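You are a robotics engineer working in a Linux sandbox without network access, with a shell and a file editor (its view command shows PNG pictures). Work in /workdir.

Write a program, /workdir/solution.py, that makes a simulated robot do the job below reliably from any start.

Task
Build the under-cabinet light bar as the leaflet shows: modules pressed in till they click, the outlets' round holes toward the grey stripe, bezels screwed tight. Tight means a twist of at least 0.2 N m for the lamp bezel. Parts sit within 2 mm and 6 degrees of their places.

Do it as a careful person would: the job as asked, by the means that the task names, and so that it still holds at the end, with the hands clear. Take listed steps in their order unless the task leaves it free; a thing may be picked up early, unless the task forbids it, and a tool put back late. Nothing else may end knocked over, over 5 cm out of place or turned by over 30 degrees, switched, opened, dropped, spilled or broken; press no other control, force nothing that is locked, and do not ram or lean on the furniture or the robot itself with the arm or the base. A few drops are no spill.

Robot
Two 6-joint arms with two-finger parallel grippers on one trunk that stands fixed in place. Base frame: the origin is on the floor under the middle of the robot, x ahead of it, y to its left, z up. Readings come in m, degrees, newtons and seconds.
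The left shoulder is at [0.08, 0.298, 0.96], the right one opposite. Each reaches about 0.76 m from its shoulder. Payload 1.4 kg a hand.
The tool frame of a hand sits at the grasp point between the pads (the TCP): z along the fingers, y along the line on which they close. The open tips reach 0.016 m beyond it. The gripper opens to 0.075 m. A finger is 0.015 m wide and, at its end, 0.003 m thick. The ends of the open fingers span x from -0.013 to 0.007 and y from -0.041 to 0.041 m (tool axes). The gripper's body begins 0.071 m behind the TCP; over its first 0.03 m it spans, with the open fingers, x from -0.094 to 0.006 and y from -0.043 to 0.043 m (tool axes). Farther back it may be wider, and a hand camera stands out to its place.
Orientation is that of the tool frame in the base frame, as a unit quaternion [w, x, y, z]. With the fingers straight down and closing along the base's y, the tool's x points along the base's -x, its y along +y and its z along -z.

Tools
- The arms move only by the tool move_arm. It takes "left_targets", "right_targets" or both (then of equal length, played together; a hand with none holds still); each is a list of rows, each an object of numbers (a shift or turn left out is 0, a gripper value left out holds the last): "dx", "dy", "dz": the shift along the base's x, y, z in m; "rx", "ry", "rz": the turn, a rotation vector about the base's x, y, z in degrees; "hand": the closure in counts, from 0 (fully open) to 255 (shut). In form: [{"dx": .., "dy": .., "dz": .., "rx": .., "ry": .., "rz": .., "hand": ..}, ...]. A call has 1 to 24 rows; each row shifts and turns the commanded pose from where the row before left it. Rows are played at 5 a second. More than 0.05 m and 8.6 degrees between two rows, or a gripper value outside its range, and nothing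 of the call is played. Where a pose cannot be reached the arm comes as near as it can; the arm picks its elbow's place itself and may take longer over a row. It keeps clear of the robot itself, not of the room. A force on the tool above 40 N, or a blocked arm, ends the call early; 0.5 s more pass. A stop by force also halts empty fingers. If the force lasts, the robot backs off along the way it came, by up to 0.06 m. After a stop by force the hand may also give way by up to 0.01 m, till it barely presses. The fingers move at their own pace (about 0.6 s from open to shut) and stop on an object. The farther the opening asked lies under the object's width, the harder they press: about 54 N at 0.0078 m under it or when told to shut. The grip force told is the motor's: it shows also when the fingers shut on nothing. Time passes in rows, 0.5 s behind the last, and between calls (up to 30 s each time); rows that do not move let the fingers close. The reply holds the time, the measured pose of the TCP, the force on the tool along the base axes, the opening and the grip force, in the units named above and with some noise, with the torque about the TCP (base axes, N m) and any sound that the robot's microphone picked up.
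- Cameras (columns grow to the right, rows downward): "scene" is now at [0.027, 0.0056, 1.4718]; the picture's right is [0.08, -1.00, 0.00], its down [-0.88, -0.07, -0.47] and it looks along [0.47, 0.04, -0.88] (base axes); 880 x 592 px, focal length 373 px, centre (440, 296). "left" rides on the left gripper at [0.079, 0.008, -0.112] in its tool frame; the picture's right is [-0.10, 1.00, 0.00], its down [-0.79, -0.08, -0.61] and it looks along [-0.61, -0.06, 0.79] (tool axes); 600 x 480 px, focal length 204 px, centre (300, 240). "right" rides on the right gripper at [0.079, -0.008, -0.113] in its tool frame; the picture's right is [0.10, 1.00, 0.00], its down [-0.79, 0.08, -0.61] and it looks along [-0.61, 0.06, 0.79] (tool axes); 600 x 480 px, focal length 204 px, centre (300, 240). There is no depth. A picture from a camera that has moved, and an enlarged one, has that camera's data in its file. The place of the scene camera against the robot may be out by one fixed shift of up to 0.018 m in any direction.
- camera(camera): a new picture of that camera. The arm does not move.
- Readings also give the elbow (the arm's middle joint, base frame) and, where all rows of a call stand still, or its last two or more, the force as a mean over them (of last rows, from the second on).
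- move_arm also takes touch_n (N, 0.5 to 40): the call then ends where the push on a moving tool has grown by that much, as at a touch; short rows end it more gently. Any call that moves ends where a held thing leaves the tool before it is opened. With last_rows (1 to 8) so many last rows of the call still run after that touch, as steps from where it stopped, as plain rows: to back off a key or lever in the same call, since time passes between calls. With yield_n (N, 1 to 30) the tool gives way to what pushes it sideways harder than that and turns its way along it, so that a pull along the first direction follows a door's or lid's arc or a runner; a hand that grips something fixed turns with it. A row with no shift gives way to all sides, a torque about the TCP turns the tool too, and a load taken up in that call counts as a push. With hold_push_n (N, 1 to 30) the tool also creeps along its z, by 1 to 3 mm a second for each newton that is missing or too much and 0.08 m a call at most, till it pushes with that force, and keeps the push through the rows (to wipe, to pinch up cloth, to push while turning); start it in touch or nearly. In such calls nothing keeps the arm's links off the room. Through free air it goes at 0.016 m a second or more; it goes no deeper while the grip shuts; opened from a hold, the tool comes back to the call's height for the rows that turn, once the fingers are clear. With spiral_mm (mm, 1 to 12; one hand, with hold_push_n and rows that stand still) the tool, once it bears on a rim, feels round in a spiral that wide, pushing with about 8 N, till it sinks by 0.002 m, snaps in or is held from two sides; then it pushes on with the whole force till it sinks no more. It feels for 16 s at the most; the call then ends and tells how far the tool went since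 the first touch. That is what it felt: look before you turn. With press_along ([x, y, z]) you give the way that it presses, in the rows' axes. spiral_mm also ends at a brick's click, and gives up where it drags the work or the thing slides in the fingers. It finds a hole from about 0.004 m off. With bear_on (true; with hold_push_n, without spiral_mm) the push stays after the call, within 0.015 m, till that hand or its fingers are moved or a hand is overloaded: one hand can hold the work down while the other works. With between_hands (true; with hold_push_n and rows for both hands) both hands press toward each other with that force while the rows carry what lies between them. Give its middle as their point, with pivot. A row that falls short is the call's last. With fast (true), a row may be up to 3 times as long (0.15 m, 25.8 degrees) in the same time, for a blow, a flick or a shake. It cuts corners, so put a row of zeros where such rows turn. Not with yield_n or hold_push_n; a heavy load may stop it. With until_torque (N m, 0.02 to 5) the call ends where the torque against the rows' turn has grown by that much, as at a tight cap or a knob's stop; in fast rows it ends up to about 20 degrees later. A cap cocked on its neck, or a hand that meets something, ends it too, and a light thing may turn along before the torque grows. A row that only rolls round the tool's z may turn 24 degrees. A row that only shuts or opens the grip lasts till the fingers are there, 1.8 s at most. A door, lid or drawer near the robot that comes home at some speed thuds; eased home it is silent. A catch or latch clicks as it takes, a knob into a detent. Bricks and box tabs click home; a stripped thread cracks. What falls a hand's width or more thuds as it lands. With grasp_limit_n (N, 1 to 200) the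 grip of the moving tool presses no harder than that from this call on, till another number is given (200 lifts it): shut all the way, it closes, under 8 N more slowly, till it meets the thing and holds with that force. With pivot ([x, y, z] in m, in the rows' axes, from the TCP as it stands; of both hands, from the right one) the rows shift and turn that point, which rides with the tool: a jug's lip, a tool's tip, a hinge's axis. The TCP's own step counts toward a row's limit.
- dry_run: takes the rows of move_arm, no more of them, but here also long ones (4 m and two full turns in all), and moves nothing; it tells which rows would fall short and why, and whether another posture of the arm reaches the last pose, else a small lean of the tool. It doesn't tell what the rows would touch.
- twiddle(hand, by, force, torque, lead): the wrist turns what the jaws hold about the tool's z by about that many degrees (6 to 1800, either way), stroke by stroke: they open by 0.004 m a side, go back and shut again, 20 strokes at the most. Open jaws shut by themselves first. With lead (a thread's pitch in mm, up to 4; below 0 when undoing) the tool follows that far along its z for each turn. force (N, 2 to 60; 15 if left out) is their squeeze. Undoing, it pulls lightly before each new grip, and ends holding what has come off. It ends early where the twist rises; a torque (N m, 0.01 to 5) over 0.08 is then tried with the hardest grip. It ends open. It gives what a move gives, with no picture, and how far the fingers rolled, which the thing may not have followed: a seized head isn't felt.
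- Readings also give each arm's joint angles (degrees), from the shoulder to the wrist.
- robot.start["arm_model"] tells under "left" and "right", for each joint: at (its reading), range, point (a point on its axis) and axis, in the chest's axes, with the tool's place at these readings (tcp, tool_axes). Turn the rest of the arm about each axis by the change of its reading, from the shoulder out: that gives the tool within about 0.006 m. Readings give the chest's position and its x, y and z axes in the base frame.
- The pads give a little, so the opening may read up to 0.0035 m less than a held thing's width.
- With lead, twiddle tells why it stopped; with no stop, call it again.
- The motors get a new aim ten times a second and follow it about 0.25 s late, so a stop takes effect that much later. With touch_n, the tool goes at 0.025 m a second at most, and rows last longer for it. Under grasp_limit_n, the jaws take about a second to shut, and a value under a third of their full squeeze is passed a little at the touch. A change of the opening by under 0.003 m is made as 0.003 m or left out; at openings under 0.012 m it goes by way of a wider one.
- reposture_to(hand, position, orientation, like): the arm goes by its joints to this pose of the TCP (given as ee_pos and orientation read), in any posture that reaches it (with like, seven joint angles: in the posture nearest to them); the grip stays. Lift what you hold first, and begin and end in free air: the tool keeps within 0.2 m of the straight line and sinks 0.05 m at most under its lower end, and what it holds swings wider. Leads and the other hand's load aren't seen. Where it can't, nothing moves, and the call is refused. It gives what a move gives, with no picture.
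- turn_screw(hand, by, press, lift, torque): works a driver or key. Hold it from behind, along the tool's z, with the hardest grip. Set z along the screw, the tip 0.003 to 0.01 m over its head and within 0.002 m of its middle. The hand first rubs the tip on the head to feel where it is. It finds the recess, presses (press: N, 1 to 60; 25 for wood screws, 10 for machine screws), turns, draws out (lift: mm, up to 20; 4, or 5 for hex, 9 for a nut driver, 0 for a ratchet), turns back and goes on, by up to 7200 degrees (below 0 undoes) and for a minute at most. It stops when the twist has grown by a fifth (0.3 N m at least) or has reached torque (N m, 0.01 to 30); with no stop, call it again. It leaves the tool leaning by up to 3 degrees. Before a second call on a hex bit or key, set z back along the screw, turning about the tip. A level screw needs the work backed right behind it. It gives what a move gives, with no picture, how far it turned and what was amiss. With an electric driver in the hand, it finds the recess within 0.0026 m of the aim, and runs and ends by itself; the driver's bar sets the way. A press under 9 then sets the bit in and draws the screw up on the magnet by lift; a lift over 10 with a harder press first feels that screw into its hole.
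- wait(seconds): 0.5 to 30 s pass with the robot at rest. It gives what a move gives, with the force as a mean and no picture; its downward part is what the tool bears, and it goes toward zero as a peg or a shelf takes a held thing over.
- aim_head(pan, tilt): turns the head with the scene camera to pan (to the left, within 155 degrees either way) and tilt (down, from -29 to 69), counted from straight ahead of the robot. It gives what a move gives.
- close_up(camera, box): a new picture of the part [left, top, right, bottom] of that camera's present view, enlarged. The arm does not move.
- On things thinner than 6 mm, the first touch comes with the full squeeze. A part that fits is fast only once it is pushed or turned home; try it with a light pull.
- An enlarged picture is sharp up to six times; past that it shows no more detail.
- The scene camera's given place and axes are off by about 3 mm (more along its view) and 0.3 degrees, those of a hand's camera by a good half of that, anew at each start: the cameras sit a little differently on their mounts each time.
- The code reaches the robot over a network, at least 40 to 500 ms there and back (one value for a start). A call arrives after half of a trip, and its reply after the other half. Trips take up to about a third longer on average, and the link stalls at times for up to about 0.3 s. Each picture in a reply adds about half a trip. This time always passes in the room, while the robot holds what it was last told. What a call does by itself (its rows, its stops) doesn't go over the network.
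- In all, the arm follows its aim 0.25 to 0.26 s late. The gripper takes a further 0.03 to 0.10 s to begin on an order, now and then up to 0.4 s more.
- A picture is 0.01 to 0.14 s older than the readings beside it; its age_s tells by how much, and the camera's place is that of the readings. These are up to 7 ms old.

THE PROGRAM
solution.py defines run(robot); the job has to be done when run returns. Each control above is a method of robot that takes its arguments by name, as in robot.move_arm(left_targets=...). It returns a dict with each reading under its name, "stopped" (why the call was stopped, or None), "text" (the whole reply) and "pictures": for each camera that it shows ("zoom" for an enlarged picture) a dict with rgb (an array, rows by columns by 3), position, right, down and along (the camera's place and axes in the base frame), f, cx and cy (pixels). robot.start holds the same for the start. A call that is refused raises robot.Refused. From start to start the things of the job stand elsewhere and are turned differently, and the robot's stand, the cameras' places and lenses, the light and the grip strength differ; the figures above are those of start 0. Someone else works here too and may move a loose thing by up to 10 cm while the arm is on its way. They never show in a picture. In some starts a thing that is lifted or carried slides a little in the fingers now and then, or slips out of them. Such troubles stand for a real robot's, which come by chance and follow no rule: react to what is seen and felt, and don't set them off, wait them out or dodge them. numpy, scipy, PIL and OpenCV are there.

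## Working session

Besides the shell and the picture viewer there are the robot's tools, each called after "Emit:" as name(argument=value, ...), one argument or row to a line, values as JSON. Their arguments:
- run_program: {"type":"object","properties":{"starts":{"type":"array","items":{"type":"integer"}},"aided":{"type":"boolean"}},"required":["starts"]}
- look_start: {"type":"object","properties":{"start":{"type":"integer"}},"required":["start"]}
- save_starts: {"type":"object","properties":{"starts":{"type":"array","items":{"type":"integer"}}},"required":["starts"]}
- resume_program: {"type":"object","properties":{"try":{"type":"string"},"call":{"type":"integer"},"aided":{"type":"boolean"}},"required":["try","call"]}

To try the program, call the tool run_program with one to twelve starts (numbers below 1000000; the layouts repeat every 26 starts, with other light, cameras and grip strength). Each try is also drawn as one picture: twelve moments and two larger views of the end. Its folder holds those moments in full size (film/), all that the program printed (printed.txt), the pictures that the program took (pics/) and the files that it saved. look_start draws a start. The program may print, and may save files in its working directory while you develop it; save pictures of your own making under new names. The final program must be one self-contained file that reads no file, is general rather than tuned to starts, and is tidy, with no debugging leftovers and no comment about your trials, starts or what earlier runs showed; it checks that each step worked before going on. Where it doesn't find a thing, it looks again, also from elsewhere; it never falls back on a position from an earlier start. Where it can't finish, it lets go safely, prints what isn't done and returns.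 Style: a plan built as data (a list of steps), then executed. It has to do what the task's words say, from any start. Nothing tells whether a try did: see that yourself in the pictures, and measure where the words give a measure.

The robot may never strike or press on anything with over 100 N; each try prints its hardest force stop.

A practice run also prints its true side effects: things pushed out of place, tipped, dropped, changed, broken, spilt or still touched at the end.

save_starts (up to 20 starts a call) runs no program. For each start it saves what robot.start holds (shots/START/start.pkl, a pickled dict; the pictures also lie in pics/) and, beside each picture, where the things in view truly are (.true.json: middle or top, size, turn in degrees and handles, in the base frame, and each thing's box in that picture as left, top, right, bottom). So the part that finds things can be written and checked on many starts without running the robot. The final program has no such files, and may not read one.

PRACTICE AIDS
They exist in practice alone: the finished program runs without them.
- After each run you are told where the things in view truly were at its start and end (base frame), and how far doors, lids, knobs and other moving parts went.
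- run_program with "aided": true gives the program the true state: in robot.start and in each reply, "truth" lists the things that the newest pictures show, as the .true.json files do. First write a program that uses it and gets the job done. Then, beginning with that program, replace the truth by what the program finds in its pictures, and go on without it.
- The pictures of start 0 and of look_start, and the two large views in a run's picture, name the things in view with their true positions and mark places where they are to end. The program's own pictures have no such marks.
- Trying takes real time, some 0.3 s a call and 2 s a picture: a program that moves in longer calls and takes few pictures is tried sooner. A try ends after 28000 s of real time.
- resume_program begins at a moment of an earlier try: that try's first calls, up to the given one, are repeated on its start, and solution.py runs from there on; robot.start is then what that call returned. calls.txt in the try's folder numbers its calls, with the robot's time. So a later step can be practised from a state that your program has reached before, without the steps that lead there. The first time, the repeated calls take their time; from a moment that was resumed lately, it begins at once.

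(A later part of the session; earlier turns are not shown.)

```bash
cd /workdir; cat src/g_planner.py
```

```text
# ---------------------------------------------------------------- choosing grasps

GRID = 2 * MM
GRID_CORNER, GRID_SIZE = np.array([-0.1, -0.8]), (520, 800)
PLATFORM_X, PLATFORM_Z = 0.17, 0.905
TIP, PAD = np.array([7, 0, 15.5]) * MM, np.array([0.5, 0, 9]) * MM
PINCH_HEIGHT = {"lamp": 9, "reflector": 3.5, "lens": 5, "bezel": 22, "outlet": 24, "usb": 24, "switch": 24,
                "cover": 20, **{form: SHAPES[form].pinch / MM - 9 for form in FALLS}}
LOWEST_PINCH = {"lamp": 6, **dict.fromkeys(MODULES, 20.5)}
SHORTEST = {"lamp": 8, "reflector": 8, "lens": 8, "bezel": 11, "cover": 27, **dict.fromkeys(MODULES, 11)}
OPENING = {"lamp": 54, "reflector": 54, "lens": 54, "bezel": 72, "outlet": 56, "usb": 56, "switch": 56, "cover": 36,
           **{form: min(72, np.ptp(SHAPES[form].corners[:, 1]) / MM + 20) for form in FALLS}}
ONE_WAY = ("cover", *FALLS)
SYMMETRY = {"lamp": 36, "reflector": 36, "lens": 36, "bezel": 36, "outlet": 1, "usb": 2, "switch": 2, "cover": 1}
TILTS = np.arange(-12, 61, 3.0)
LEAN = 7.0
NOWHERE, DETOUR = 1000.0, 7.0

# In mm over its seat, a part enters at height, comes to rest at floor and counts as in from inside on,
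# if it seems to be no farther aside than this. It is tipped about an edge at reach from its middle,
# and dipped in so far back.
Entry = collections.namedtuple("Entry", "height floor inside aside reach back")
ENTRIES = {"cover": Entry(24, 12, 17, 4, -20, 10), "lamp": Entry(5.8, 0, 5, 2.5, 19, 3.5),
           "reflector": Entry(4.1, 0, 2.4, 2.5, -9, 2.5), "lens": Entry(5, 0, 5.5, 3.5, 0, 0),
           "bezel": Entry(36, 6, 8.5, 2.5, 0, 0), **dict.fromkeys(MODULES, Entry(21.2, 0, 4.5, 6, 22, 5))}
Step = collections.namedtuple("Step", "name kind seat place secure base", defaults=[None])
Grasp = collections.namedtuple("Grasp", "cost side opening heading tilt bank short", defaults=[0, 0])


def finger_points(gap):
    half = gap / MM / 2
    outline = [(7.2, 15.5, 2.8), (1, 15.5, 2.8), (-6, 15.5, 2.8), (7.4, 8, 4.3), (-11, 8, 4.3), (7.5, -2, 6),
               (-19, -2, 6), (7.6, -12, 8), (-26, -12, 8), (8, -26, 14), (-36, -26, 14), (8, -42, 21), (-48, -42, 21),
               (8.5, -60, 29), (-60, -60, 29)]
    return np.array([(x, side * (half + y), z) for side in (-1, 1) for x, z, thick in outline
                     for y in (0, thick)]) * MM


def body_points(side):
    """The gripper's body, the camera and its boom in the tool frame."""
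    view, up = np.array([-0.61, 0, 0.79]), np.array([0.79, 0, 0.61])
    camera = np.array([79, 8 if side == "left" else -8, -112]) - 12 * view
    cube = [camera + a * view + b * up + (0, c, 0) for a, b, c in itertools.product((-13, 0, 13), repeat=3)]
    boom = np.linspace(camera + 6 * up, (0, 0, -150), 6)
    body = list(itertools.product((-94, -45, 9), (-48, -24, 0, 24, 48), (-71, -101)))
    return np.vstack([cube, boom, body]) * MM


class Room:
    """The height of everything on the table, to keep the hands off it."""

    def __init__(self, clutter, things, shunned, shifts):
        x, y = GRID_CORNER[:, None, None] + GRID * np.indices(GRID_SIZE)
        pixels = np.dstack([AREA_Y[1] - y, AREA_X[1] - x]).astype(np.float32) * MAP_SCALE
        self.top = cv2.remap(clutter, pixels, None, cv2.INTER_NEAREST, borderMode=cv2.BORDER_REPLICATE)
        self.top += np.float32(TABLE_Z)
        self.top[x < PLATFORM_X] = PLATFORM_Z
        hulls = [apply(pose, hull) for shape, pose in things for hull in shape.hulls]
        for hull in sorted(hulls, key=lambda corners: corners[:, 2].max()):
            outline = cv2.convexHull(np.rint(16 * (hull[:, 1::-1] - GRID_CORNER[::-1]) / GRID).astype(np.int32))
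            cv2.fillConvexPoly(self.top, outline, float(hull[:, 2].max()), shift=4)
        self.shunned, self.shifts, self._widened = shunned, shifts, {}

    def height(self, points, margin):
        """The greatest height within the margin (mm) round each point."""
        if margin not in self._widened:
            disc = cv2.getStructuringElement(cv2.MORPH_ELLIPSE, (2 * round(margin * MM / GRID) + 1,) * 2)
            self._widened[margin] = cv2.dilate(self.top, disc)
        cells = np.clip(np.rint((points[..., :2] - GRID_CORNER) / GRID).astype(int), 0, np.array(GRID_SIZE) - 1)
        return self._widened[margin][cells[..., 0], cells[..., 1]]

    def headroom(self, poses, points, margin):
        """For each tool pose, how far the lowest of its points stays above things."""
        world = points @ poses[:, :3, :3].transpose(0, 2, 1) + poses[:, None, :3, 3]
        return (world[..., 2] - self.height(world, margin)).min(1)

    def reach(self, side, poses):
        """Joint angles, and the spare reach in mm that the arm's errors leave."""
        q, spare = solve(side, poses[:, :3, :3], poses[:, :3, 3] - self.shifts[side])
        gain = stretch(q) @ self.shifts[side] / MM
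        return q, spare / MM - np.max([-0.33 * gain, 0.5 * gain, gain - 3], 0)

    def reach_cost(self, side, poses):
        q, spare = self.reach(side, poses)
        slack = np.minimum(q - JOINT_LOW, JOINT_HIGH - q)[:, [0, 1, 3, 4, 5]].min(1)
        return (NOWHERE * ((spare < 4.5) | (slack < 7)) + np.interp(spare, (4, 7, 10, 16, 26), (13, 6, 2.5, 0.8, 0))
                + np.clip(1 - slack / 25, 0, 1) * 2 + (q[:, 5] / 100) ** 2)

    def cost(self, side, poses, gap):
        """How awkward tool poses are: by reach, joint limits, nearness to things, and earlier trouble there."""
        cost = self.reach_cost(side, poses)
        within = cost < NOWHERE
        poses, fingers, body = poses[within], finger_points(gap), body_points(side)
        tight = self.headroom(poses, body, 6) / MM
        near = NOWHERE * ((tight < 2) | (self.headroom(poses, fingers, 0) < 1 * MM))
        near += np.clip(1 - tight / 15, 0, 1) * 4 + np.clip(1 - self.headroom(poses, body, 20) / 0.02, 0, 1) * 1.5
        for margin, price in ((2, 3), (4, 1), (8, 0.5)):
            near += price * (self.headroom(poses, fingers, margin) < 0)
        for pose in self.shunned:
            alike = np.einsum("nij,ij->n", poses[:, :3, :3], pose[:3, :3]) > 1 + 2 * math.cos(15 * DEG)
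            near += 2 * (alike & (abs(poses[:, :3, 3] - pose[:3, 3]) < (0.03, 0.03, 0.08)).all(1))
        cost[within] += near
        return cost

    def open_spots(self, bar, count):
        """Places before the housing with the most bare table round them."""
        room = ndimage.distance_transform_edt(self.top < TABLE_Z + 1 * MM) * GRID
        x, y = GRID_CORNER[:, None, None] + GRID * np.indices(GRID_SIZE)
        worth = np.minimum(room, 0.075) - 0.08 * np.hypot(x - 0.39, y)
        worth[(x < 0.29) | (x > bar[0, 3]) | (abs(y - bar[1, 3]) > 0.26) | (room < 0.036)] = -1
        spots = []
        while len(spots) < count and worth.max() > -1:
            best = np.unravel_index(worth.argmax(), worth.shape)
            spots.append((x[best], y[best], room[best]))
            worth[np.hypot(x - x[best], y - y[best]) < 0.035] = -1
        return spots


def tipped(pivot, toward, angle):
    """The motion that tips things about a point so that their side in that direction goes down."""
    rotation = rot(np.cross((0, 0, 1), toward) * angle * DEG)
    return frame(pivot - rotation @ pivot, rotation)


def width_of(form, heading):
    """A part's width between fingers whose heading is given in the part's axes."""
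    return np.ptp(SHAPES[form].corners[:, int(abs(wrap(heading, 180)) < 45 or form in ONE_WAY)]) - 1.4 * MM * ("bezel" in form)


def skew_of(form, heading):
    """By how much the fingers are turned against a part's faces."""
    return 0 * heading if form in ROUND else wrap(heading, 180 if form in ONE_WAY else 90)


def is_square(form, grasp):
    return not (grasp.bank or grasp.short or skew_of(form, grasp.heading))


def grasp_pose(form, heading, tilt, bank=0.0, short=0.0):
    """The tool's pose in a part's axes; short is how many mm nearer than usual the fingers pinch."""
    rotation, back = attitude(heading, tilt, bank), turn(2, heading)[:, 0] * -MM
    if form in FALLS:
        return frame((0, 0, SHAPES[form].pinch) + short * back - rotation @ PAD, rotation)
    height = PINCH_HEIGHT[form]
    if form == "bezel":
        height = min(height + 0.35 * max(0, tilt - 35), 33.5 - abs(bank) / 2)
    short += 7 * np.clip(1 - tilt / 45, 0.1, 1)
    return frame((0, 0, height * MM) + short * back - rotation @ TIP, rotation)


@functools.lru_cache(None)
def square_grasps(form):
    """Headings, tilts and tool poses of the grasps that leave a part as it stands."""
    step = 10 if form in ROUND else 180 if form in ONE_WAY else 90
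    tilts = np.arange(-48, 61, 2.0) if form in FALLS else TILTS
    angles = np.array(list(itertools.product(np.arange(0.0, 360, step), tilts)))
    return angles, np.array([grasp_pose(form, *pair) for pair in angles])


@functools.lru_cache(None)
def skewed_grasps(form):
    """Grasps that reach farther but twist or tilt the part, with what that costs."""
    steepest = {"cover": 35, "reflector": 10, "lens": 10}.get(form, 15)
    shorts = np.linspace(0, SHORTEST.get(form, 6), 4)
    reaches = [*itertools.product(np.arange(18, 43, 3), [0]), *itertools.product(np.arange(45, 67, 1.5), shorts)]
    angles = np.array([(heading, tilt, bank, short) for heading in np.arange(0, 360, 7.5) for tilt, short in reaches
                       for bank in np.linspace(-steepest, steepest, 7) if abs(skew_of(form, heading)) < 55])
    poses = np.array([grasp_pose(form, *four) for four in angles])
    fingers = finger_points(OPENING[form] * MM if form in ROUND else OPEN)
    fingers = np.vstack([fingers, (fingers[:-2] + fingers[2:])[fingers[:-2, 1] * fingers[2:, 1] > 0] / 2])
    up = np.array([turn(2, heading) @ turn(0, bank)[:, 2] for heading, _, bank, _ in angles])
    points = fingers @ poses[:, :3, :3].transpose(0, 2, 1) + poses[:, None, :3, 3]
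    depth = np.max([SHAPES[form].depth(points + back * MM * up[:, None]).max(1) for back in (0, 8, 16, 24)], 0)
    twist, tilt = (35, 14) if form == "cover" else (22, 7)
    price = 1 + (skew_of(form, angles[:, 0]) / twist) ** 2 + (angles[:, 2] / tilt) ** 2
    price += 6 * (angles[:, 3] / shorts[-1]) ** 2
    free = depth < -3 * MM
    return angles[free], poses[free], (price + np.clip(depth / MM + 6, 0, None))[free]


def mount_costs(room, side, step, bar, poses):
    """How awkward it is to fit a step's part with the tool at these poses in the part's axes."""
    seat = raised(bar @ step.seat, 13 * MM if step.kind == "cover" else 0)
    width = 42 * MM if step.kind in MODULES else width_of(step.kind, 0)
    cost = room.cost(side, seat @ poses, width + (0 if step.kind in MODULES else 6 * MM))
    entry = ENTRIES[step.kind]
    rim, hover = (raised(bar @ step.seat, (entry.height + up) * MM) for up in (0, 10))
    hover = tipped(hover[:3, 3], outward(side, seat), LEAN * np.sign(entry.reach)) @ hover
    cost = np.max([cost, room.reach_cost(side, rim @ poses), room.reach_cost(side, hover @ poses)], 0)
    spare = np.min([room.reach(side, way)[1] for way in (rim @ poses, hover @ poses)], 0)
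    cost += np.interp(spare, (12, 20, 32, 45), (3, 1.5, 0.5, 0))
    tilt = np.arccos(-poses[:, 2, 2].clip(-1, 1)) / DEG
    return cost + ((tilt - 12) / 18) ** 2 + NOWHERE * (tilt > 46)


def turn_costs(room, side, form, bar, poses):
    """Places to set a fallen part down turned, with their costs for each tool pose in the part's axes."""
    shape, tipping = SHAPES[form], frame(rotation=turn(1, -FALLS[form].angle))
    corners = apply(tipping, shape.corners)
    landing = shifted(tipping, -np.r_[apply(tipping, shape.middle)[:2], corners[:, 2].min()])
    places = np.array([upright(x, y, TABLE_Z, yaw) @ landing
                       for x, y, _ in room.open_spots(bar, 8) for yaw in range(0, 360, 15)]).reshape(-1, 4, 4)
    costs = np.full((len(places), len(poses)), NOWHERE)
    for k in np.flatnonzero((landing @ poses)[:, 2, 2] < -0.4):
        costs[:, k] = room.cost(side, places @ poses[k], OPENING[form] * MM)
    for margin, price in ((6, NOWHERE), (20, 2)):
        costs += price * (room.headroom(places, shape.corners, margin) < -1 * MM)[:, None]
    return costs, places


def onward_costs(room, step, form, bar):
    """For each arm and square grasp, the cost of turning a fallen part, or of fitting an upright one."""
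    _, poses = square_grasps(form)
    if form in FALLS:
        return {side: turn_costs(room, side, form, bar, poses)[0].min(0, initial=NOWHERE) for side in SIDES}
    folds = SYMMETRY[form]
    return {side: np.tile(mount_costs(room, side, step, bar, poses).reshape(folds, -1).min(0), folds)
            for side in SIDES}


def detour_cost(form, onward):
    """From what cost on it is better to set a part down and take it anew than to go on with it."""
    return 3 * DETOUR if form in FALLS else np.clip(min(map(np.min, onward.values())) + 4, DETOUR, 3 * DETOUR)


def choose_grasp(room, form, pose, onward):
    """The best grasp of a part; onward gives what would follow each square grasp, if not a detour."""
    angles, poses = square_grasps(form)
    openings = [(OPENING[form] * MM, 0), ((OPENING[form] - 7) * MM, 2.5)]
    found, easiest, detour = [], NOWHERE, detour_cost(form, onward)
    for side, (opening, narrow) in itertools.product(SIDES, openings):
        cost = room.cost(side, pose @ poses, opening) + narrow
        easiest = min(easiest, cost.min())
        cost += np.minimum(onward[side], detour + (angles[:, 1] / 30) ** 2)
        found.append(Grasp(cost.min(), side, opening, *angles[cost.argmin()]))
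    if easiest > 4:
        angles, poses, price = skewed_grasps(form)
        for side, (opening, narrow) in itertools.product(SIDES, openings if form in ROUND else [(OPEN, 0)]):
            cost = room.cost(side, pose @ poses, opening) + narrow + price + detour + (angles[:, 1] / 30) ** 2
            found.append(Grasp(cost.min(), side, opening, *angles[cost.argmin()]))
    return min(found)


def choose_spot(room, bar, side, form, held, onward, lean):
    """Where and how turned to set a held part down, so that it can be taken up and fitted.

    The part may lean by so many degrees, to let the fingers point down more steeply.
    """
    _, poses = square_grasps(form)
    usable = {arm: onward[arm] < NOWHERE for arm in SIDES}
    corners, tipping = SHAPES[form].corners, tipped(np.zeros(3), unit(held[2, :3] * (1, 1, 0) + 1e-9), lean)
    landing = raised(tipping, max(0, -apply(tipping, corners)[:, 2].min()))
    tool = landing @ inverse(held)
    tool = raised(tool, max(0, 1.5 * MM - apply(tool, finger_points(OPENING[form] * MM))[:, 2].min()))
    best = (3 * NOWHERE, None)
    for x, y, free in room.open_spots(bar, 14):
        places = np.array([upright(x, y, TABLE_Z, yaw) for yaw in range(0, 360, 10)])
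        cost = room.cost(side, places @ tool, OPENING[form] * MM)
        cost += np.clip((0.065 if form == "cover" else 0.05) - free, 0, 1) * 150
        cost += 2 * NOWHERE * (room.headroom(places, corners, 6) < -1 * MM)
        again = None
        for k in np.argsort(cost):
            if cost[k] >= best[0]:
                break
            if again is None or form not in ROUND:
                again = min((room.cost(arm, places[k] @ poses[usable[arm]], OPENING[form] * MM)
                             + onward[arm][usable[arm]]).min(initial=40) for arm in SIDES)
            if cost[k] + again < best[0]:
                best = (cost[k] + again, places[k] @ landing)
    return best


def any_spot(room, bar, side, form, held):
    """A pose in which the held part or the fingers touch the table, however the part may then lie."""
    x, y, _ = (room.open_spots(bar, 1) or [(0.35, bar[1, 3], 0)])[0]
    tool = frame(rotation=attitude(heading_of(outward(side, upright(x, y, 0))), 15))
    lowest = apply(tool, np.vstack([apply(held, SHAPES[form].corners), TIP]))[:, 2].min()
    return shifted(tool @ held, (x, y, TABLE_Z - lowest))


def choose_stroke(room, side, kind, place, opening):
    """Headings, clockwise, and the tilt for the longest easy stroke round a part."""
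    headings = heading_of(outward(side, place)) - yaw_of(place) + np.arange(90, -91, -6)
    options = []
    for tilt in np.arange(0, 43, 3):
        poses = np.array([place @ grasp_pose(kind, heading, tilt) for heading in headings])
        costs = room.cost(side, poses, opening)
        for count in range(5, 19):
            worst = np.lib.stride_tricks.sliding_window_view(costs, count).max(1)
            first = worst.argmin()
            options.append((worst[first] + 70 / count + (tilt / 25) ** 2, tilt, first, count))
    _, tilt, first, count = min(options)
    return headings[first:first + count], tilt
```

```bash
cd /workdir; cat src/i_handler.py
```

```text
# ---------------------------------------------------------------- taking up and setting down

GRIP = {"cover": 40, "reflector": 25, "lens": 25, "bezel": 25}
FULL_GRIP = 200


def squeezed(form, held):
    """Where a part ends up in the tool frame once the pads have squared and centred it."""
    closing = held[1, :3] * (1, 1, 0)
    if form not in ROUND:
        closing[0 if form in ONE_WAY else abs(closing[:2]).argmin()] = 0
    swing = np.cross(held[:3, :3] @ unit(closing), (0, 1, 0))
    rotation = rot(unit(swing) * math.asin(min(1.0, norm(swing)))) @ held[:3, :3]
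    pinch = np.array([0, 0, PINCH_HEIGHT[form] + 4]) * MM
    return frame(apply(held, pinch) * (1, 0, 1) - rotation @ pinch, rotation)


def likeliest_form(tracker, picture, part):
    """The form and pose that account for the most edges; what was thought so far counts a little more."""
    view, options = overhead([picture], tracker.camera(picture)), []
    blockers = [(tracker.built, inverse(view.read) @ tracker.bar(), 1 * MM)]
    for _, guess in [(0, part), *match_forms(view, part.kind, *part.middle[:2], 24, blockers)]:
        probe = tracker.twin()
        probe.follow(WHOLE.get(guess.form, SHAPES[guess.form]), guess.pose, (3, 3, 0.3, 1, 1, 4))
        share = probe.fit([picture], "part", 6, least=0.3)
        merit = (share - 1 / 3) * probe.edges(picture, "part")[:, 7].sum()
        log("  examine", guess.form, rel(guess.pose)[[0, 1, 5]], "%.2f %.2f %.1f" % (_, share, merit))  #D
        options.append((merit * (1.1 if guess.form == part.form else 1) + 5 * (guess is part), guess.form, probe.part()))
    return max(options, key=lambda option: option[0])[1:]


class Handler(Bench):
    """Takes parts up and sets them down."""

    def __init__(self, robot):
        super().__init__(robot)
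        self.held, self.held_gap = None, 0.0

    def sight(self, arm, part):
        """Finds a loose part exactly. Tells whether it lies as was thought."""
        rolls = (0,) if part.form in ROUND else (-6, -3, 0, 3, 6)
        picture, share, _ = self.look(arm, 14, wide=True, rolls=rolls)
        if share < FOUND:
            self.missed.append(part)
            if part.standing:
                part.checked = False
            else:
                self.parts.remove(part)
            raise Trouble(f"the {part.kind} isn't where it was")
        pose = self.tracker.part()
        sense = facing(part.form, picture, self.tracker.seen(picture, "part"))
        log("  sighted", part.form, rel(inverse(part.pose) @ pose), "facing %.2f" % sense)  #D
        moved, part.pose = norm(pose[:3, 3] - part.pose[:3, 3]), pose
        return part.weigh(sense) and part.sure and moved < 10 * MM

    def watch(self, part):
        unrest = (0.1, 0, 0) if part.standing else (1, 1.5, 1.5) if part.form in FALLS else (3, 4, 4)
        self.tracker.follow(SHAPES[part.form], part.pose, (6, 6, *unrest, 0 if part.form in ROUND else 5))

    def examine(self, arm, part):
        """Tries all the ways in which a part can lie. It is checked once that bears out what was thought."""
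        tracker = self.tracker
        tracker.forget()
        tracker.fit([arm.picture()], "bar", 8, least=0.7)
        picture = arm.picture(apply(inverse(tracker.camera(arm.view())), part.middle), 0.07)
        stash(self, part, picture)  #D
        form, pose = likeliest_form(tracker, picture, part)
        part.checked, part.belief = form == part.form, 0.0
        part.form, part.pose = form, upright(*pose[:2, 3], TABLE_Z, yaw_of(pose))

    def inspect(self, part):
        """Looks at a part from close by till it is clear how it lies and which way it faces.

        If that stays in doubt, the likeliest way is taken; taking it up and fitting it then put that to the test.
        """
        axis = part.pose[:3, 1] if part.form == "cover" else None
        for side, pose in itertools.islice(self.viewpoints(part.pose, axis), 5):
            arm = self.call_up(side)
            arm.spread(OPEN)
            self.travel(arm, pose)
            if not part.checked:
                self.examine(arm, part)
            self.watch(part)
            self.sight(arm, part)
            if part.sure:
                return
        log("  GUESSED", part.form)  #D
        part.checked, part.belief = True, 0.6

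    def take(self, part, grasp):
        """Takes up a part. Returns the arm, or nothing if the part turned out to lie otherwise."""
        arm, tracker, form = self.call_up(grasp.side), self.tracker, part.form
        hold = grasp_pose(form, grasp.heading, grasp.tilt, grasp.bank, grasp.short)
        away = turn(2, grasp.heading) @ turn(0, grasp.bank)[:, 2]
        top = height_of(form) - PINCH_HEIGHT[form] * MM
        square = is_square(form, grasp)

        def tool(up):
            return tracker.part() @ shifted(hold, up * away)

        self.watch(part)
        arm.spread(grasp.opening)
        self.travel(arm, tool(top + 22 * MM))
        if not self.sight(arm, part):
            return None
        self.settle(arm, tool(top + 6 * MM), (4, 2.5, 5))
        arm.go(tool(0), 5 * MM)
        self.look(arm, 3)
        self.settle(arm, tool(0), (1.5 if grasp.short else 3, 3.5, 3.5 if form in FALLS else 1.7))
        if not square:
            arm.shut(6)
        arm.shut(GRIP.get(part.kind, FULL_GRIP))
        log("  shut", "%.1f" % (arm.gap * 1000))  #D
        if not -4.5 * MM < arm.gap - width_of(form, grasp.heading) < 2 * MM:
            part.checked = False
            raise Trouble(f"the fingers didn't get hold of the {part.kind}")
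        spread = (1.5, 1.5, 1.5, 1.5, 1.5, 1.5) if square else (6, 4, 4, 4, 8, 4)
        tracker.follow(SHAPES[form], squeezed(form, inverse(arm.pose()) @ tracker.part()), spread, arm.side)
        self.parts.remove(part)
        self.held, self.held_gap = part, arm.gap
        arm.rise(25 * MM)
        self.check_hold(arm, 4 if square else 12)
        return arm

    def settle(self, arm, pose, within):
        """Comes down on a pose till the tool is so near (mm): along the heading, the closing line and upward."""
        axes = np.array([np.cross(pose[:3, 1], (0, 0, 1)), pose[:3, 1], (0, 0, 1)])
        for tries in range(7):
            miss = axes @ (arm.pose() - pose)[:3, 3] / MM
            log("  settle", miss)  #D
            if (abs(miss) < np.array(within) * (1 + 0.2 * max(0, tries - 1))).all():
                return
            if miss[2] < -0.7 * within[2]:
                arm.go(raised(pose, 8 * MM), 6 * MM, rest=1)
            arm.go(pose, 6 * MM)
        raise Trouble(f"the {arm.side} hand doesn't come to rest where it should")

    def find_held(self, arm, span=4):
        """Finds how the part lies in the fingers now, and tells whether that worked."""
        if self.look(arm, span)[1] >= 0.55:
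            return True
        self.tracker.loosen(PART_STATE, (5, 5, 5, 6, 6, 6))
        return self.look(arm, 14, rolls=(-10, 0, 10))[1] >= FOUND

    def check_hold(self, arm, span=4):
        if arm.gap < self.held_gap - 5 * MM or not self.find_held(arm, span):
            raise Trouble(f"the {self.held.kind} isn't in the fingers as it should be")

    def tool_for(self, pose):
        """The tool's pose that gives the held part this one."""
        return pose @ inverse(self.tracker.part())

    def release(self, arm, by=9 * MM):
        """Lets go; the tracker goes on following the part."""
        tracker = self.tracker
        arm.relax()
        pose = arm.pose() @ tracker.part()
        arm.spread(min(OPEN, arm.gap + by))
        tracker.follow(tracker.shape, pose, (1.5, 1.5, 1.5, 2, 2, 2))
        self.held = None

    def set_down(self, arm, place):
        part, tracker = self.held, self.tracker
        self.travel(arm, self.tool_for(raised(place, 16 * MM)))
        tracker.loosen(PART_STATE, np.ones(6))
        self.find_held(arm)
        arm.go(self.tool_for(raised(place, 3 * MM)), 4 * MM, rest=1)
        arm.bear([(self.tool_for(place), force * DOWN) for force in (1, 2, 3)], tracker.part()[:3, 3], rest=2)
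        self.release(arm, OPENING[part.form] * MM - arm.gap)
        pose = tracker.part()
        log("  set down", rel(inverse(place) @ pose))  #D
        part.checked &= lean_of(place) < 5
        if lean_of(place) > 45 and part.form in FALLS:
            then = FALLS[part.form].then
            part.form, pose = then, pose @ SHAPES[part.form].rest @ inverse(SHAPES[then].rest)
        part.pose = upright(*pose[:2, 3], TABLE_Z, yaw_of(pose))
        self.parts.append(part)
        arm.rise(TABLE_Z + height_of(part.form) + 31 * MM - arm.pose()[2, 3])

    def put_by(self, arm, step):
        """Sets the held part down where it can be taken up well; a fallen one turned, if this hold allows it."""
        room, bar, form, held = self.room(), self.tracker.bar(), self.held.form, self.tracker.part()
        if form in FALLS:
            costs, places = turn_costs(room, arm.side, form, bar, inverse(held)[None])
            log("  turn cost %.1f" % costs.min(initial=NOWHERE))  #D
            if costs.min(initial=NOWHERE) < NOWHERE:
                return self.set_down(arm, places[costs.argmin()])
        onward = onward_costs(room, step, form, bar)
        for lean in (0, 6, 12, 20):
            cost, place = choose_spot(room, bar, arm.side, form, held, onward, lean)
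            if lean: log("  LEAN", lean, cost)  #D
            if cost < NOWHERE:
                return self.set_down(arm, place)
        log("  ANY SPOT")  #D
        return self.set_down(arm, any_spot(room, bar, arm.side, form, held))

    def choose(self, step):
        """The part that suits a step best, and the grasp for it."""
        bar, options = self.tracker.bar(), []
        for part in self.parts:
            if part.kind == step.kind:
                room = self.room(without=part)
                grasp = choose_grasp(room, part.form, part.pose, onward_costs(room, step, part.form, bar))
                options.append((grasp.cost - 6 * part.pose[1, 3], part, grasp))
        if not options:
            raise Trouble(f"no {step.kind} was found")
        _, part, grasp = min(options, key=lambda option: option[0])
        log("choose", part.form, rel(part.pose)[[0, 1, 5]], grasp.side, np.array([grasp.cost, grasp.opening * 1000, *grasp[3:]]))  #D
        return part, grasp

    def go_for(self, part, grasp):
        """Does what comes next to get a part into a hand. Returns the arm once it holds the part."""
        if not part.sure:
            return self.inspect(part)
        if grasp.cost >= NOWHERE:
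            raise Trouble(f"the {part.kind} is out of reach")
        return self.take(part, grasp)

    def hemmed_in(self):
        """The parts that could later be reached only close over loosely stacked ones, with grasps for now."""
        bar, anyhow = self.tracker.bar(), dict.fromkeys(SIDES, 0)
        for part in self.parts:
            if part.pose[0, 3] > bar[0, 3] and part.form in (*LOOSE, "bezel"):
                now, later = (choose_grasp(room, part.form, part.pose, anyhow)
                              for room in (self.room(part), self.room(part, [(STACKS, bar)])))
                if now.cost >= NOWHERE or later.cost > now.cost + 2.5:
                    log("gather", part.kind, rel(part.pose)[:2], now.cost, later.cost)  #D
                    yield part, now

    def gather(self, steps):
        """Brings the hemmed-in parts before the housing."""
        for _ in range(12):
            part, grasp = next(self.hemmed_in(), (None, None))
            if part is None:
                return
            if arm := self.go_for(part, grasp):
                self.put_by(arm, next(step for step in reversed(steps) if step.kind == part.kind))

    def fetch(self, step):
        """Gets a part into a hand such that it can be fitted. Returns the arm and the seat, turned to suit."""
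        for _ in range(16):
            part, grasp = self.choose(step)
            arm = self.go_for(part, grasp)
            if arm is None:
                continue
            if part.form in FALLS:
                self.put_by(arm, step)
                continue
            room, bar, folds = self.room(), self.tracker.bar(), SYMMETRY[step.kind]
            turns = np.array([upright(0, 0, 0, 360 * k / folds) for k in range(folds)])
            costs = mount_costs(room, arm.side, step, bar, turns @ inverse(self.tracker.part()))
            allowed = detour_cost(step.kind, onward_costs(room, step, step.kind, bar))
            allowed += (grasp.tilt / 30) ** 2 + 1 + 3 * part.set_downs
            log("  mount cost %.1f of %.1f" % (costs.min(), allowed), "held", rel(inverse(grasp_pose(step.kind, grasp.heading - skew_of(step.kind, grasp.heading), grasp.tilt)) @ inverse(self.tracker.part())))  #D
            deep = apply(inverse(self.tracker.part()), TIP)[2] < LOWEST_PINCH.get(step.kind, 0) * MM
            if costs.min() < allowed and is_square(step.kind, grasp) and not deep:
                return arm, step.seat @ turns[costs.argmin()]
            self.put_by(arm, step)
            part.set_downs += 1
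        raise Trouble(f"no good hold on the {step.kind} was found")
```

```bash
cd /workdir; cat src/k_main.py; cat src/a_geometry.py
```

```text
# ---------------------------------------------------------------- the job

MOST_TROUBLES = 14


class Builder(Fitter):
    """Carries out the plan's steps, and picks up again after whatever goes wrong."""

    def __init__(self, robot, plan):
        super().__init__(robot)
        self.plan, self.step = plan, plan[0]
        self.done, self.placed = set(), {}
        self.troubles, self.doubts = collections.Counter(), collections.Counter()
        self.informed = False

    def open_steps(self):
        return [step for step in self.plan if step.name not in self.done]

    def done_steps(self, but=None):
        return [step for step in self.plan if step.name in self.done and step is not but]

    def take_stock(self):
        self.tracker.built = assembled(self.done_steps())
        self.needed = collections.Counter(step.kind for step in self.open_steps() if step.name not in self.placed)

    def build(self):
        while steps := self.open_steps():
            try:
                if not self.informed:
                    self.regain()
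                self.carry_out(steps[0])
                ckpt(self, len(self.done))  #D
            except (Trouble, self.robot.Refused) as trouble:
                print(f"{steps[0].name}: {trouble}")
                self.informed = False
                self.mishaps.append(self.arm.pose())
                self.troubles[steps[0].name] += 1
                if isinstance(trouble, Astray):
                    self.give_up_seat()
                ckpt(self, "t%d" % sum(self.troubles.values()))  #D
                if self.troubles[steps[0].name] >= MOST_TROUBLES:
                    return

    def carry_out(self, step):
        log("=====", step.name)  #D
        self.step = step
        if step.name in self.placed:
            self.return_to(step)
        else:
            for arm in self.arms.values():
                arm.clicks = 0
            if step.kind in ("lamp", "reflector"):
                self.gather(self.plan)
            arm, seat = self.fetch(step)
            if step.base:
                self.check_base(arm, seat, step.base)
            step.place(self, arm, step.kind, seat)
            self.placed[step.name] = seat
        step.secure(self, self.arm, step.kind, self.placed[step.name])
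        del self.placed[step.name]
        self.done.add(step.name)
        self.tracker.forget()
        self.take_stock()

    def check_base(self, arm, seat, base):
        """Takes up the step beneath again, if its part doesn't seem to lie as it was left."""
        if self.doubts[base.name] < 2 and not self.still_lies(arm, seat, base, self.done_steps(but=base)):
            self.doubts[base.name] += 1
            self.done.remove(base.name)
            self.placed[base.name] = base.seat
            raise Trouble(f"the {base.name} needs another look")

    def return_to(self, step):
        """Makes sure that a part that was left in its seat is still there."""
        seat, inside = self.placed[step.name], ENTRIES[step.kind].inside
        side, pose = next(self.viewpoints(self.tracker.bar() @ seat))
        arm = self.call_up(side)
        arm.spread(OPEN)
        self.travel(arm, pose)
        play = (2, 2, inside / 2 + 1, 4, 4, 2)
        if step.kind in LOOSE or self.clicks:
            return
        if not self.inspect_seat(arm, step.kind, seat, play, inside + 0.5, inside / 3):
            raise Astray(f"the {step.kind} lies askew")

    def give_up_seat(self):
        """The part is to be taken up again from where it lies."""
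        if self.tracker.holder == "bar":
            self.parts.append(Part(self.step.kind, self.tracker.bar() @ self.tracker.part(), checked=True))
        del self.placed[self.step.name]

    def free_hand(self):
        """Lets go of whatever is held where it can't fall, and lifts the hand clear."""
        arm, step = self.arm, self.step
        arm.note(self.robot.wait(seconds=1))
        if self.held and arm.gap < self.held_gap - 5 * MM:
            log("LOST", self.held.kind, rel(arm.pose() @ self.tracker.part()))  #D
            if self.held.kind == step.kind and norm(self.offset(arm, step.seat)[:2, 3]) < 25 * MM:
                self.placed[step.name] = step.seat
            self.held = None
            self.tracker.forget()
        if self.held and self.held.kind == step.kind and self.entered(arm, step.kind, step.seat, 1.5):
            self.placed[step.name] = step.seat
            self.release(arm)
        elif self.held:
            self.put_by(arm, next(other for other in [step, *self.plan] if other.kind == self.held.kind))
        else:
            arm.spread(min(OPEN, arm.gap + 8 * MM))
        if arm.pose()[2, 3] < BAR_Z + 0.07:
            arm.rise(30 * MM)

    def regain(self):
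        """Frees the hands and finds out anew where everything is."""
        self.free_hand()
        self.take_stock()
        if not self.calibrated:
            self.calibrate()
        self.survey()
        self.informed = True
        if not self.done and not self.troubles: ckpt(self, 0)  #D

    def withdraw(self):
        """Leaves both hands empty and clear of the work."""
        for _ in range(3):
            try:
                self.free_hand()
                if self.calibrated:
                    self.park(self.arm)
                return
            except (Trouble, self.robot.Refused) as trouble:
                print(f"withdrawing: {trouble}")


def make_plan():
    """The leaflet's steps. Seats are in the housing's axes: x away from the grey stripe, y to the left."""
    def seat(y, z, yaw=0):
        return upright(0, y * MM, z * MM, yaw)

    cover, click = (Fitter.slide_on, Fitter.push_flush), (Fitter.press_in, Fitter.click_home)
    plan = [Step("left end cover", "cover", seat(222.75, -30), *cover),
            Step("right end cover", "cover", seat(-222.75, -30, 180), *cover)]
    modules = [("first outlet", "outlet"), ("second outlet", "outlet"), ("USB module", "usb"), ("switch", "switch")]
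    plan += [Step(name, kind, seat(y, -21.2, 180), *click) for (name, kind), y in zip(modules, POCKETS)]
    for kind, z, *how in (("lamp", 0, *click), ("reflector", 16.5, Fitter.lay_in, Fitter.check_lying),
                          ("lens", 23, Fitter.lay_on, Fitter.check_lying),
                          ("bezel", 0, Fitter.put_over, Fitter.screw_tight)):
        bases = plan[-3:] if plan[-1].kind in LOOSE else [None] * 3
        plan += [Step(f"{where} {kind}", kind, seat(y, z), *how, base)
                 for where, y, base in zip(("left", "middle", "right"), SOCKETS, bases)]
    return plan


def run(robot):
    builder = Builder(robot, make_plan())
    builder.build()
    builder.withdraw()
    left = [step.name for step in builder.open_steps()]
    print(f"Not done: {', '.join(left)}." if left else "The light bar is built.")
"""Builds the under-cabinet light bar with two arms and three cameras."""
import collections
import copy
import functools
import itertools
import math
import re

import cv2
import numpy as np
from scipy import ndimage
from scipy.spatial import ConvexHull
from scipy.spatial.transform import Rotation

MM = 0.001
DEG = math.pi / 180
TABLE_Z = 0.74
BAR_Z = 0.773
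SIDES = ("left", "right")


# ---------------------------------------------------------------- poses

def turn(axis, angle):
    """Rotation by an angle in degrees about x (0), y (1) or z (2)."""
    c, s = math.cos(angle * DEG), math.sin(angle * DEG)
    if axis == 0:
        return np.array([[1, 0, 0], [0, c, -s], [0, s, c]])
    if axis == 1:
        return np.array([[c, 0, s], [0, 1, 0], [-s, 0, c]])
    return np.array([[c, -s, 0], [s, c, 0], [0, 0, 1]])


def rot(vector):
    x, y, z = vector
    angle = math.sqrt(x * x + y * y + z * z) + 1e-30
    k = np.array([[0, -z, y], [z, 0, -x], [-y, x, 0]]) / angle
    return np.eye(3) + math.sin(angle) * k + (1 - math.cos(angle)) * k @ k


def rotvec(matrix):
    v = 0.5 * np.array([matrix[2, 1] - matrix[1, 2], matrix[0, 2] - matrix[2, 0], matrix[1, 0] - matrix[0, 1]])
    sine, cosine = math.sqrt(v @ v), (np.trace(matrix) - 1) / 2
    if cosine < -0.9:
        return Rotation.from_matrix(matrix).as_rotvec()
    return v * math.atan2(sine, cosine) / (sine + 1e-30)


def frame(position=(0, 0, 0), rotation=None):
    pose = np.eye(4)
    pose[:3, 3] = position
    if rotation is not None:
        pose[:3, :3] = rotation
    return pose


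def upright(x, y, z, yaw=0.0):
    return frame((x, y, z), turn(2, yaw))


def inverse(pose):
    return frame(-pose[:3, :3].T @ pose[:3, 3], pose[:3, :3].T)


def shifted(pose, shift):
    return frame(pose[:3, 3] + shift, pose[:3, :3])


def raised(pose, height):
    return shifted(pose, (0, 0, height))


def apply(pose, points):
    return np.asarray(points) @ pose[:3, :3].T + pose[:3, 3]


def yaw_of(pose):
    return math.atan2(pose[1, 0] - pose[0, 1], pose[0, 0] + pose[1, 1]) / DEG


def heading_of(direction):
    return math.atan2(direction[1], direction[0]) / DEG


def lean_of(pose):
    return math.acos(min(1.0, max(-1.0, pose[2, 2]))) / DEG


def wrap(angle, period=360):
    return (angle + period / 2) % period - period / 2


def apart(a, b):
    """Distance and angle between two poses."""
    return norm(b[:3, 3] - a[:3, 3]), norm(rotvec(b[:3, :3] @ a[:3, :3].T)) / DEG


def norm(vector):
    return float(np.linalg.norm(vector))


def unit(vectors):
    return vectors / (np.linalg.norm(vectors, axis=-1, keepdims=True) + 1e-12)


def attitude(heading, tilt, bank=0.0):
    """Fingers down, leaning toward the heading by tilt; bank lifts one end of the closing line."""
    return turn(2, heading) @ turn(0, bank) @ turn(1, -tilt) @ np.diag([-1.0, 1.0, -1.0])


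# ---------------------------------------------------------------- kinematics

ARM_BASE = {"left": np.array([0.06, 0.3, 0.96]), "right": np.array([0.06, -0.3, 0.96])}
SHOULDER, UPPER_ARM, FOREARM, WRIST = 0.02, 0.264, 0.2522, 0.074
HAND = np.array([0.044, 0.0, 0.1663])
JOINT_LOW = np.array([-120, -80, 0, -72, -86, -116])
JOINT_HIGH = np.array([120, 114, 155, 99, 86, 116])


def forward(side, q):
    """Tool pose for swing, shoulder, elbow, wrist pitch, wrist yaw and roll in degrees."""
    a, b, c = q[1] * DEG, (q[1] + q[2]) * DEG, (q[1] + q[2] + q[3]) * DEG
    out = SHOULDER + UPPER_ARM * math.sin(a) + FOREARM * math.sin(b) + WRIST * math.sin(c)
    up = UPPER_ARM * math.cos(a) + FOREARM * math.cos(b) + WRIST * math.cos(c)
    swing = turn(2, q[0])
    rotation = swing @ turn(1, c / DEG) @ turn(0, q[4]) @ turn(2, q[5])
    return frame(ARM_BASE[side] + swing @ (out, 0, up) + rotation @ HAND, rotation)


def solve(side, rotations, positions, bend=0.0):
    """Joint angles and spare reach for one or many tool poses; the elbow keeps at least this bend."""
    w = positions - rotations @ HAND - ARM_BASE[side]
    swing = np.arctan2(w[..., 1], w[..., 0])
    cs, sn = np.cos(swing)[..., None], np.sin(swing)[..., None]
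    ahead = cs * rotations[..., 0, :] + sn * rotations[..., 1, :]
    across = cs * rotations[..., 1, :] - sn * rotations[..., 0, :]
    pitch = np.arctan2(ahead[..., 2], rotations[..., 2, 2]) % (2 * np.pi)
    out = np.hypot(w[..., 0], w[..., 1]) - SHOULDER - WRIST * np.sin(pitch)
    up = w[..., 2] - WRIST * np.cos(pitch)
    span = np.hypot(out, up)
    cosine = (span ** 2 - UPPER_ARM ** 2 - FOREARM ** 2) / (2 * UPPER_ARM * FOREARM)
    elbow = np.arccos(np.clip(cosine, -1, math.cos(bend * DEG)))
    shoulder = np.arctan2(out, up) - np.arctan2(FOREARM * np.sin(elbow), UPPER_ARM + FOREARM * np.cos(elbow))
    q = np.stack([swing, shoulder, elbow, pitch - shoulder - elbow, np.arcsin(np.clip(-across[..., 2], -1, 1)),
                  np.arctan2(across[..., 0], across[..., 1])], -1)
    return q / DEG, UPPER_ARM + FOREARM - span


def joints(side, pose, bend=0.0):
    return solve(side, pose[:3, :3], pose[:3, 3], bend)[0]


def stretch(q):
    """The direction from the shoulder to the wrist, for one or many sets of joint angles."""
    swing, slope = q[..., 0] * DEG, (q[..., 1] + q[..., 2] / 2) * DEG
    return np.stack([np.cos(swing) * np.sin(slope), np.sin(swing) * np.sin(slope), np.cos(slope)], -1)


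def outward(side, pose):
    """The level direction from an arm's base to a place."""
    return unit((pose[:3, 3] - ARM_BASE[side]) * (1, 1, 0))


def jacobian(side, q, point):
    """Shift of a point of the tool (m) and the tool's turn, for a radian of each joint."""
    pose = forward(side, q)
    columns = []
    for nudge in 0.01 * np.eye(6):
        moved = forward(side, q + nudge)
        columns.append(np.r_[apply(moved, point) - apply(pose, point), rotvec(moved[:3, :3] @ pose[:3, :3].T)])
    return np.array(columns).T / (0.01 * DEG)
```

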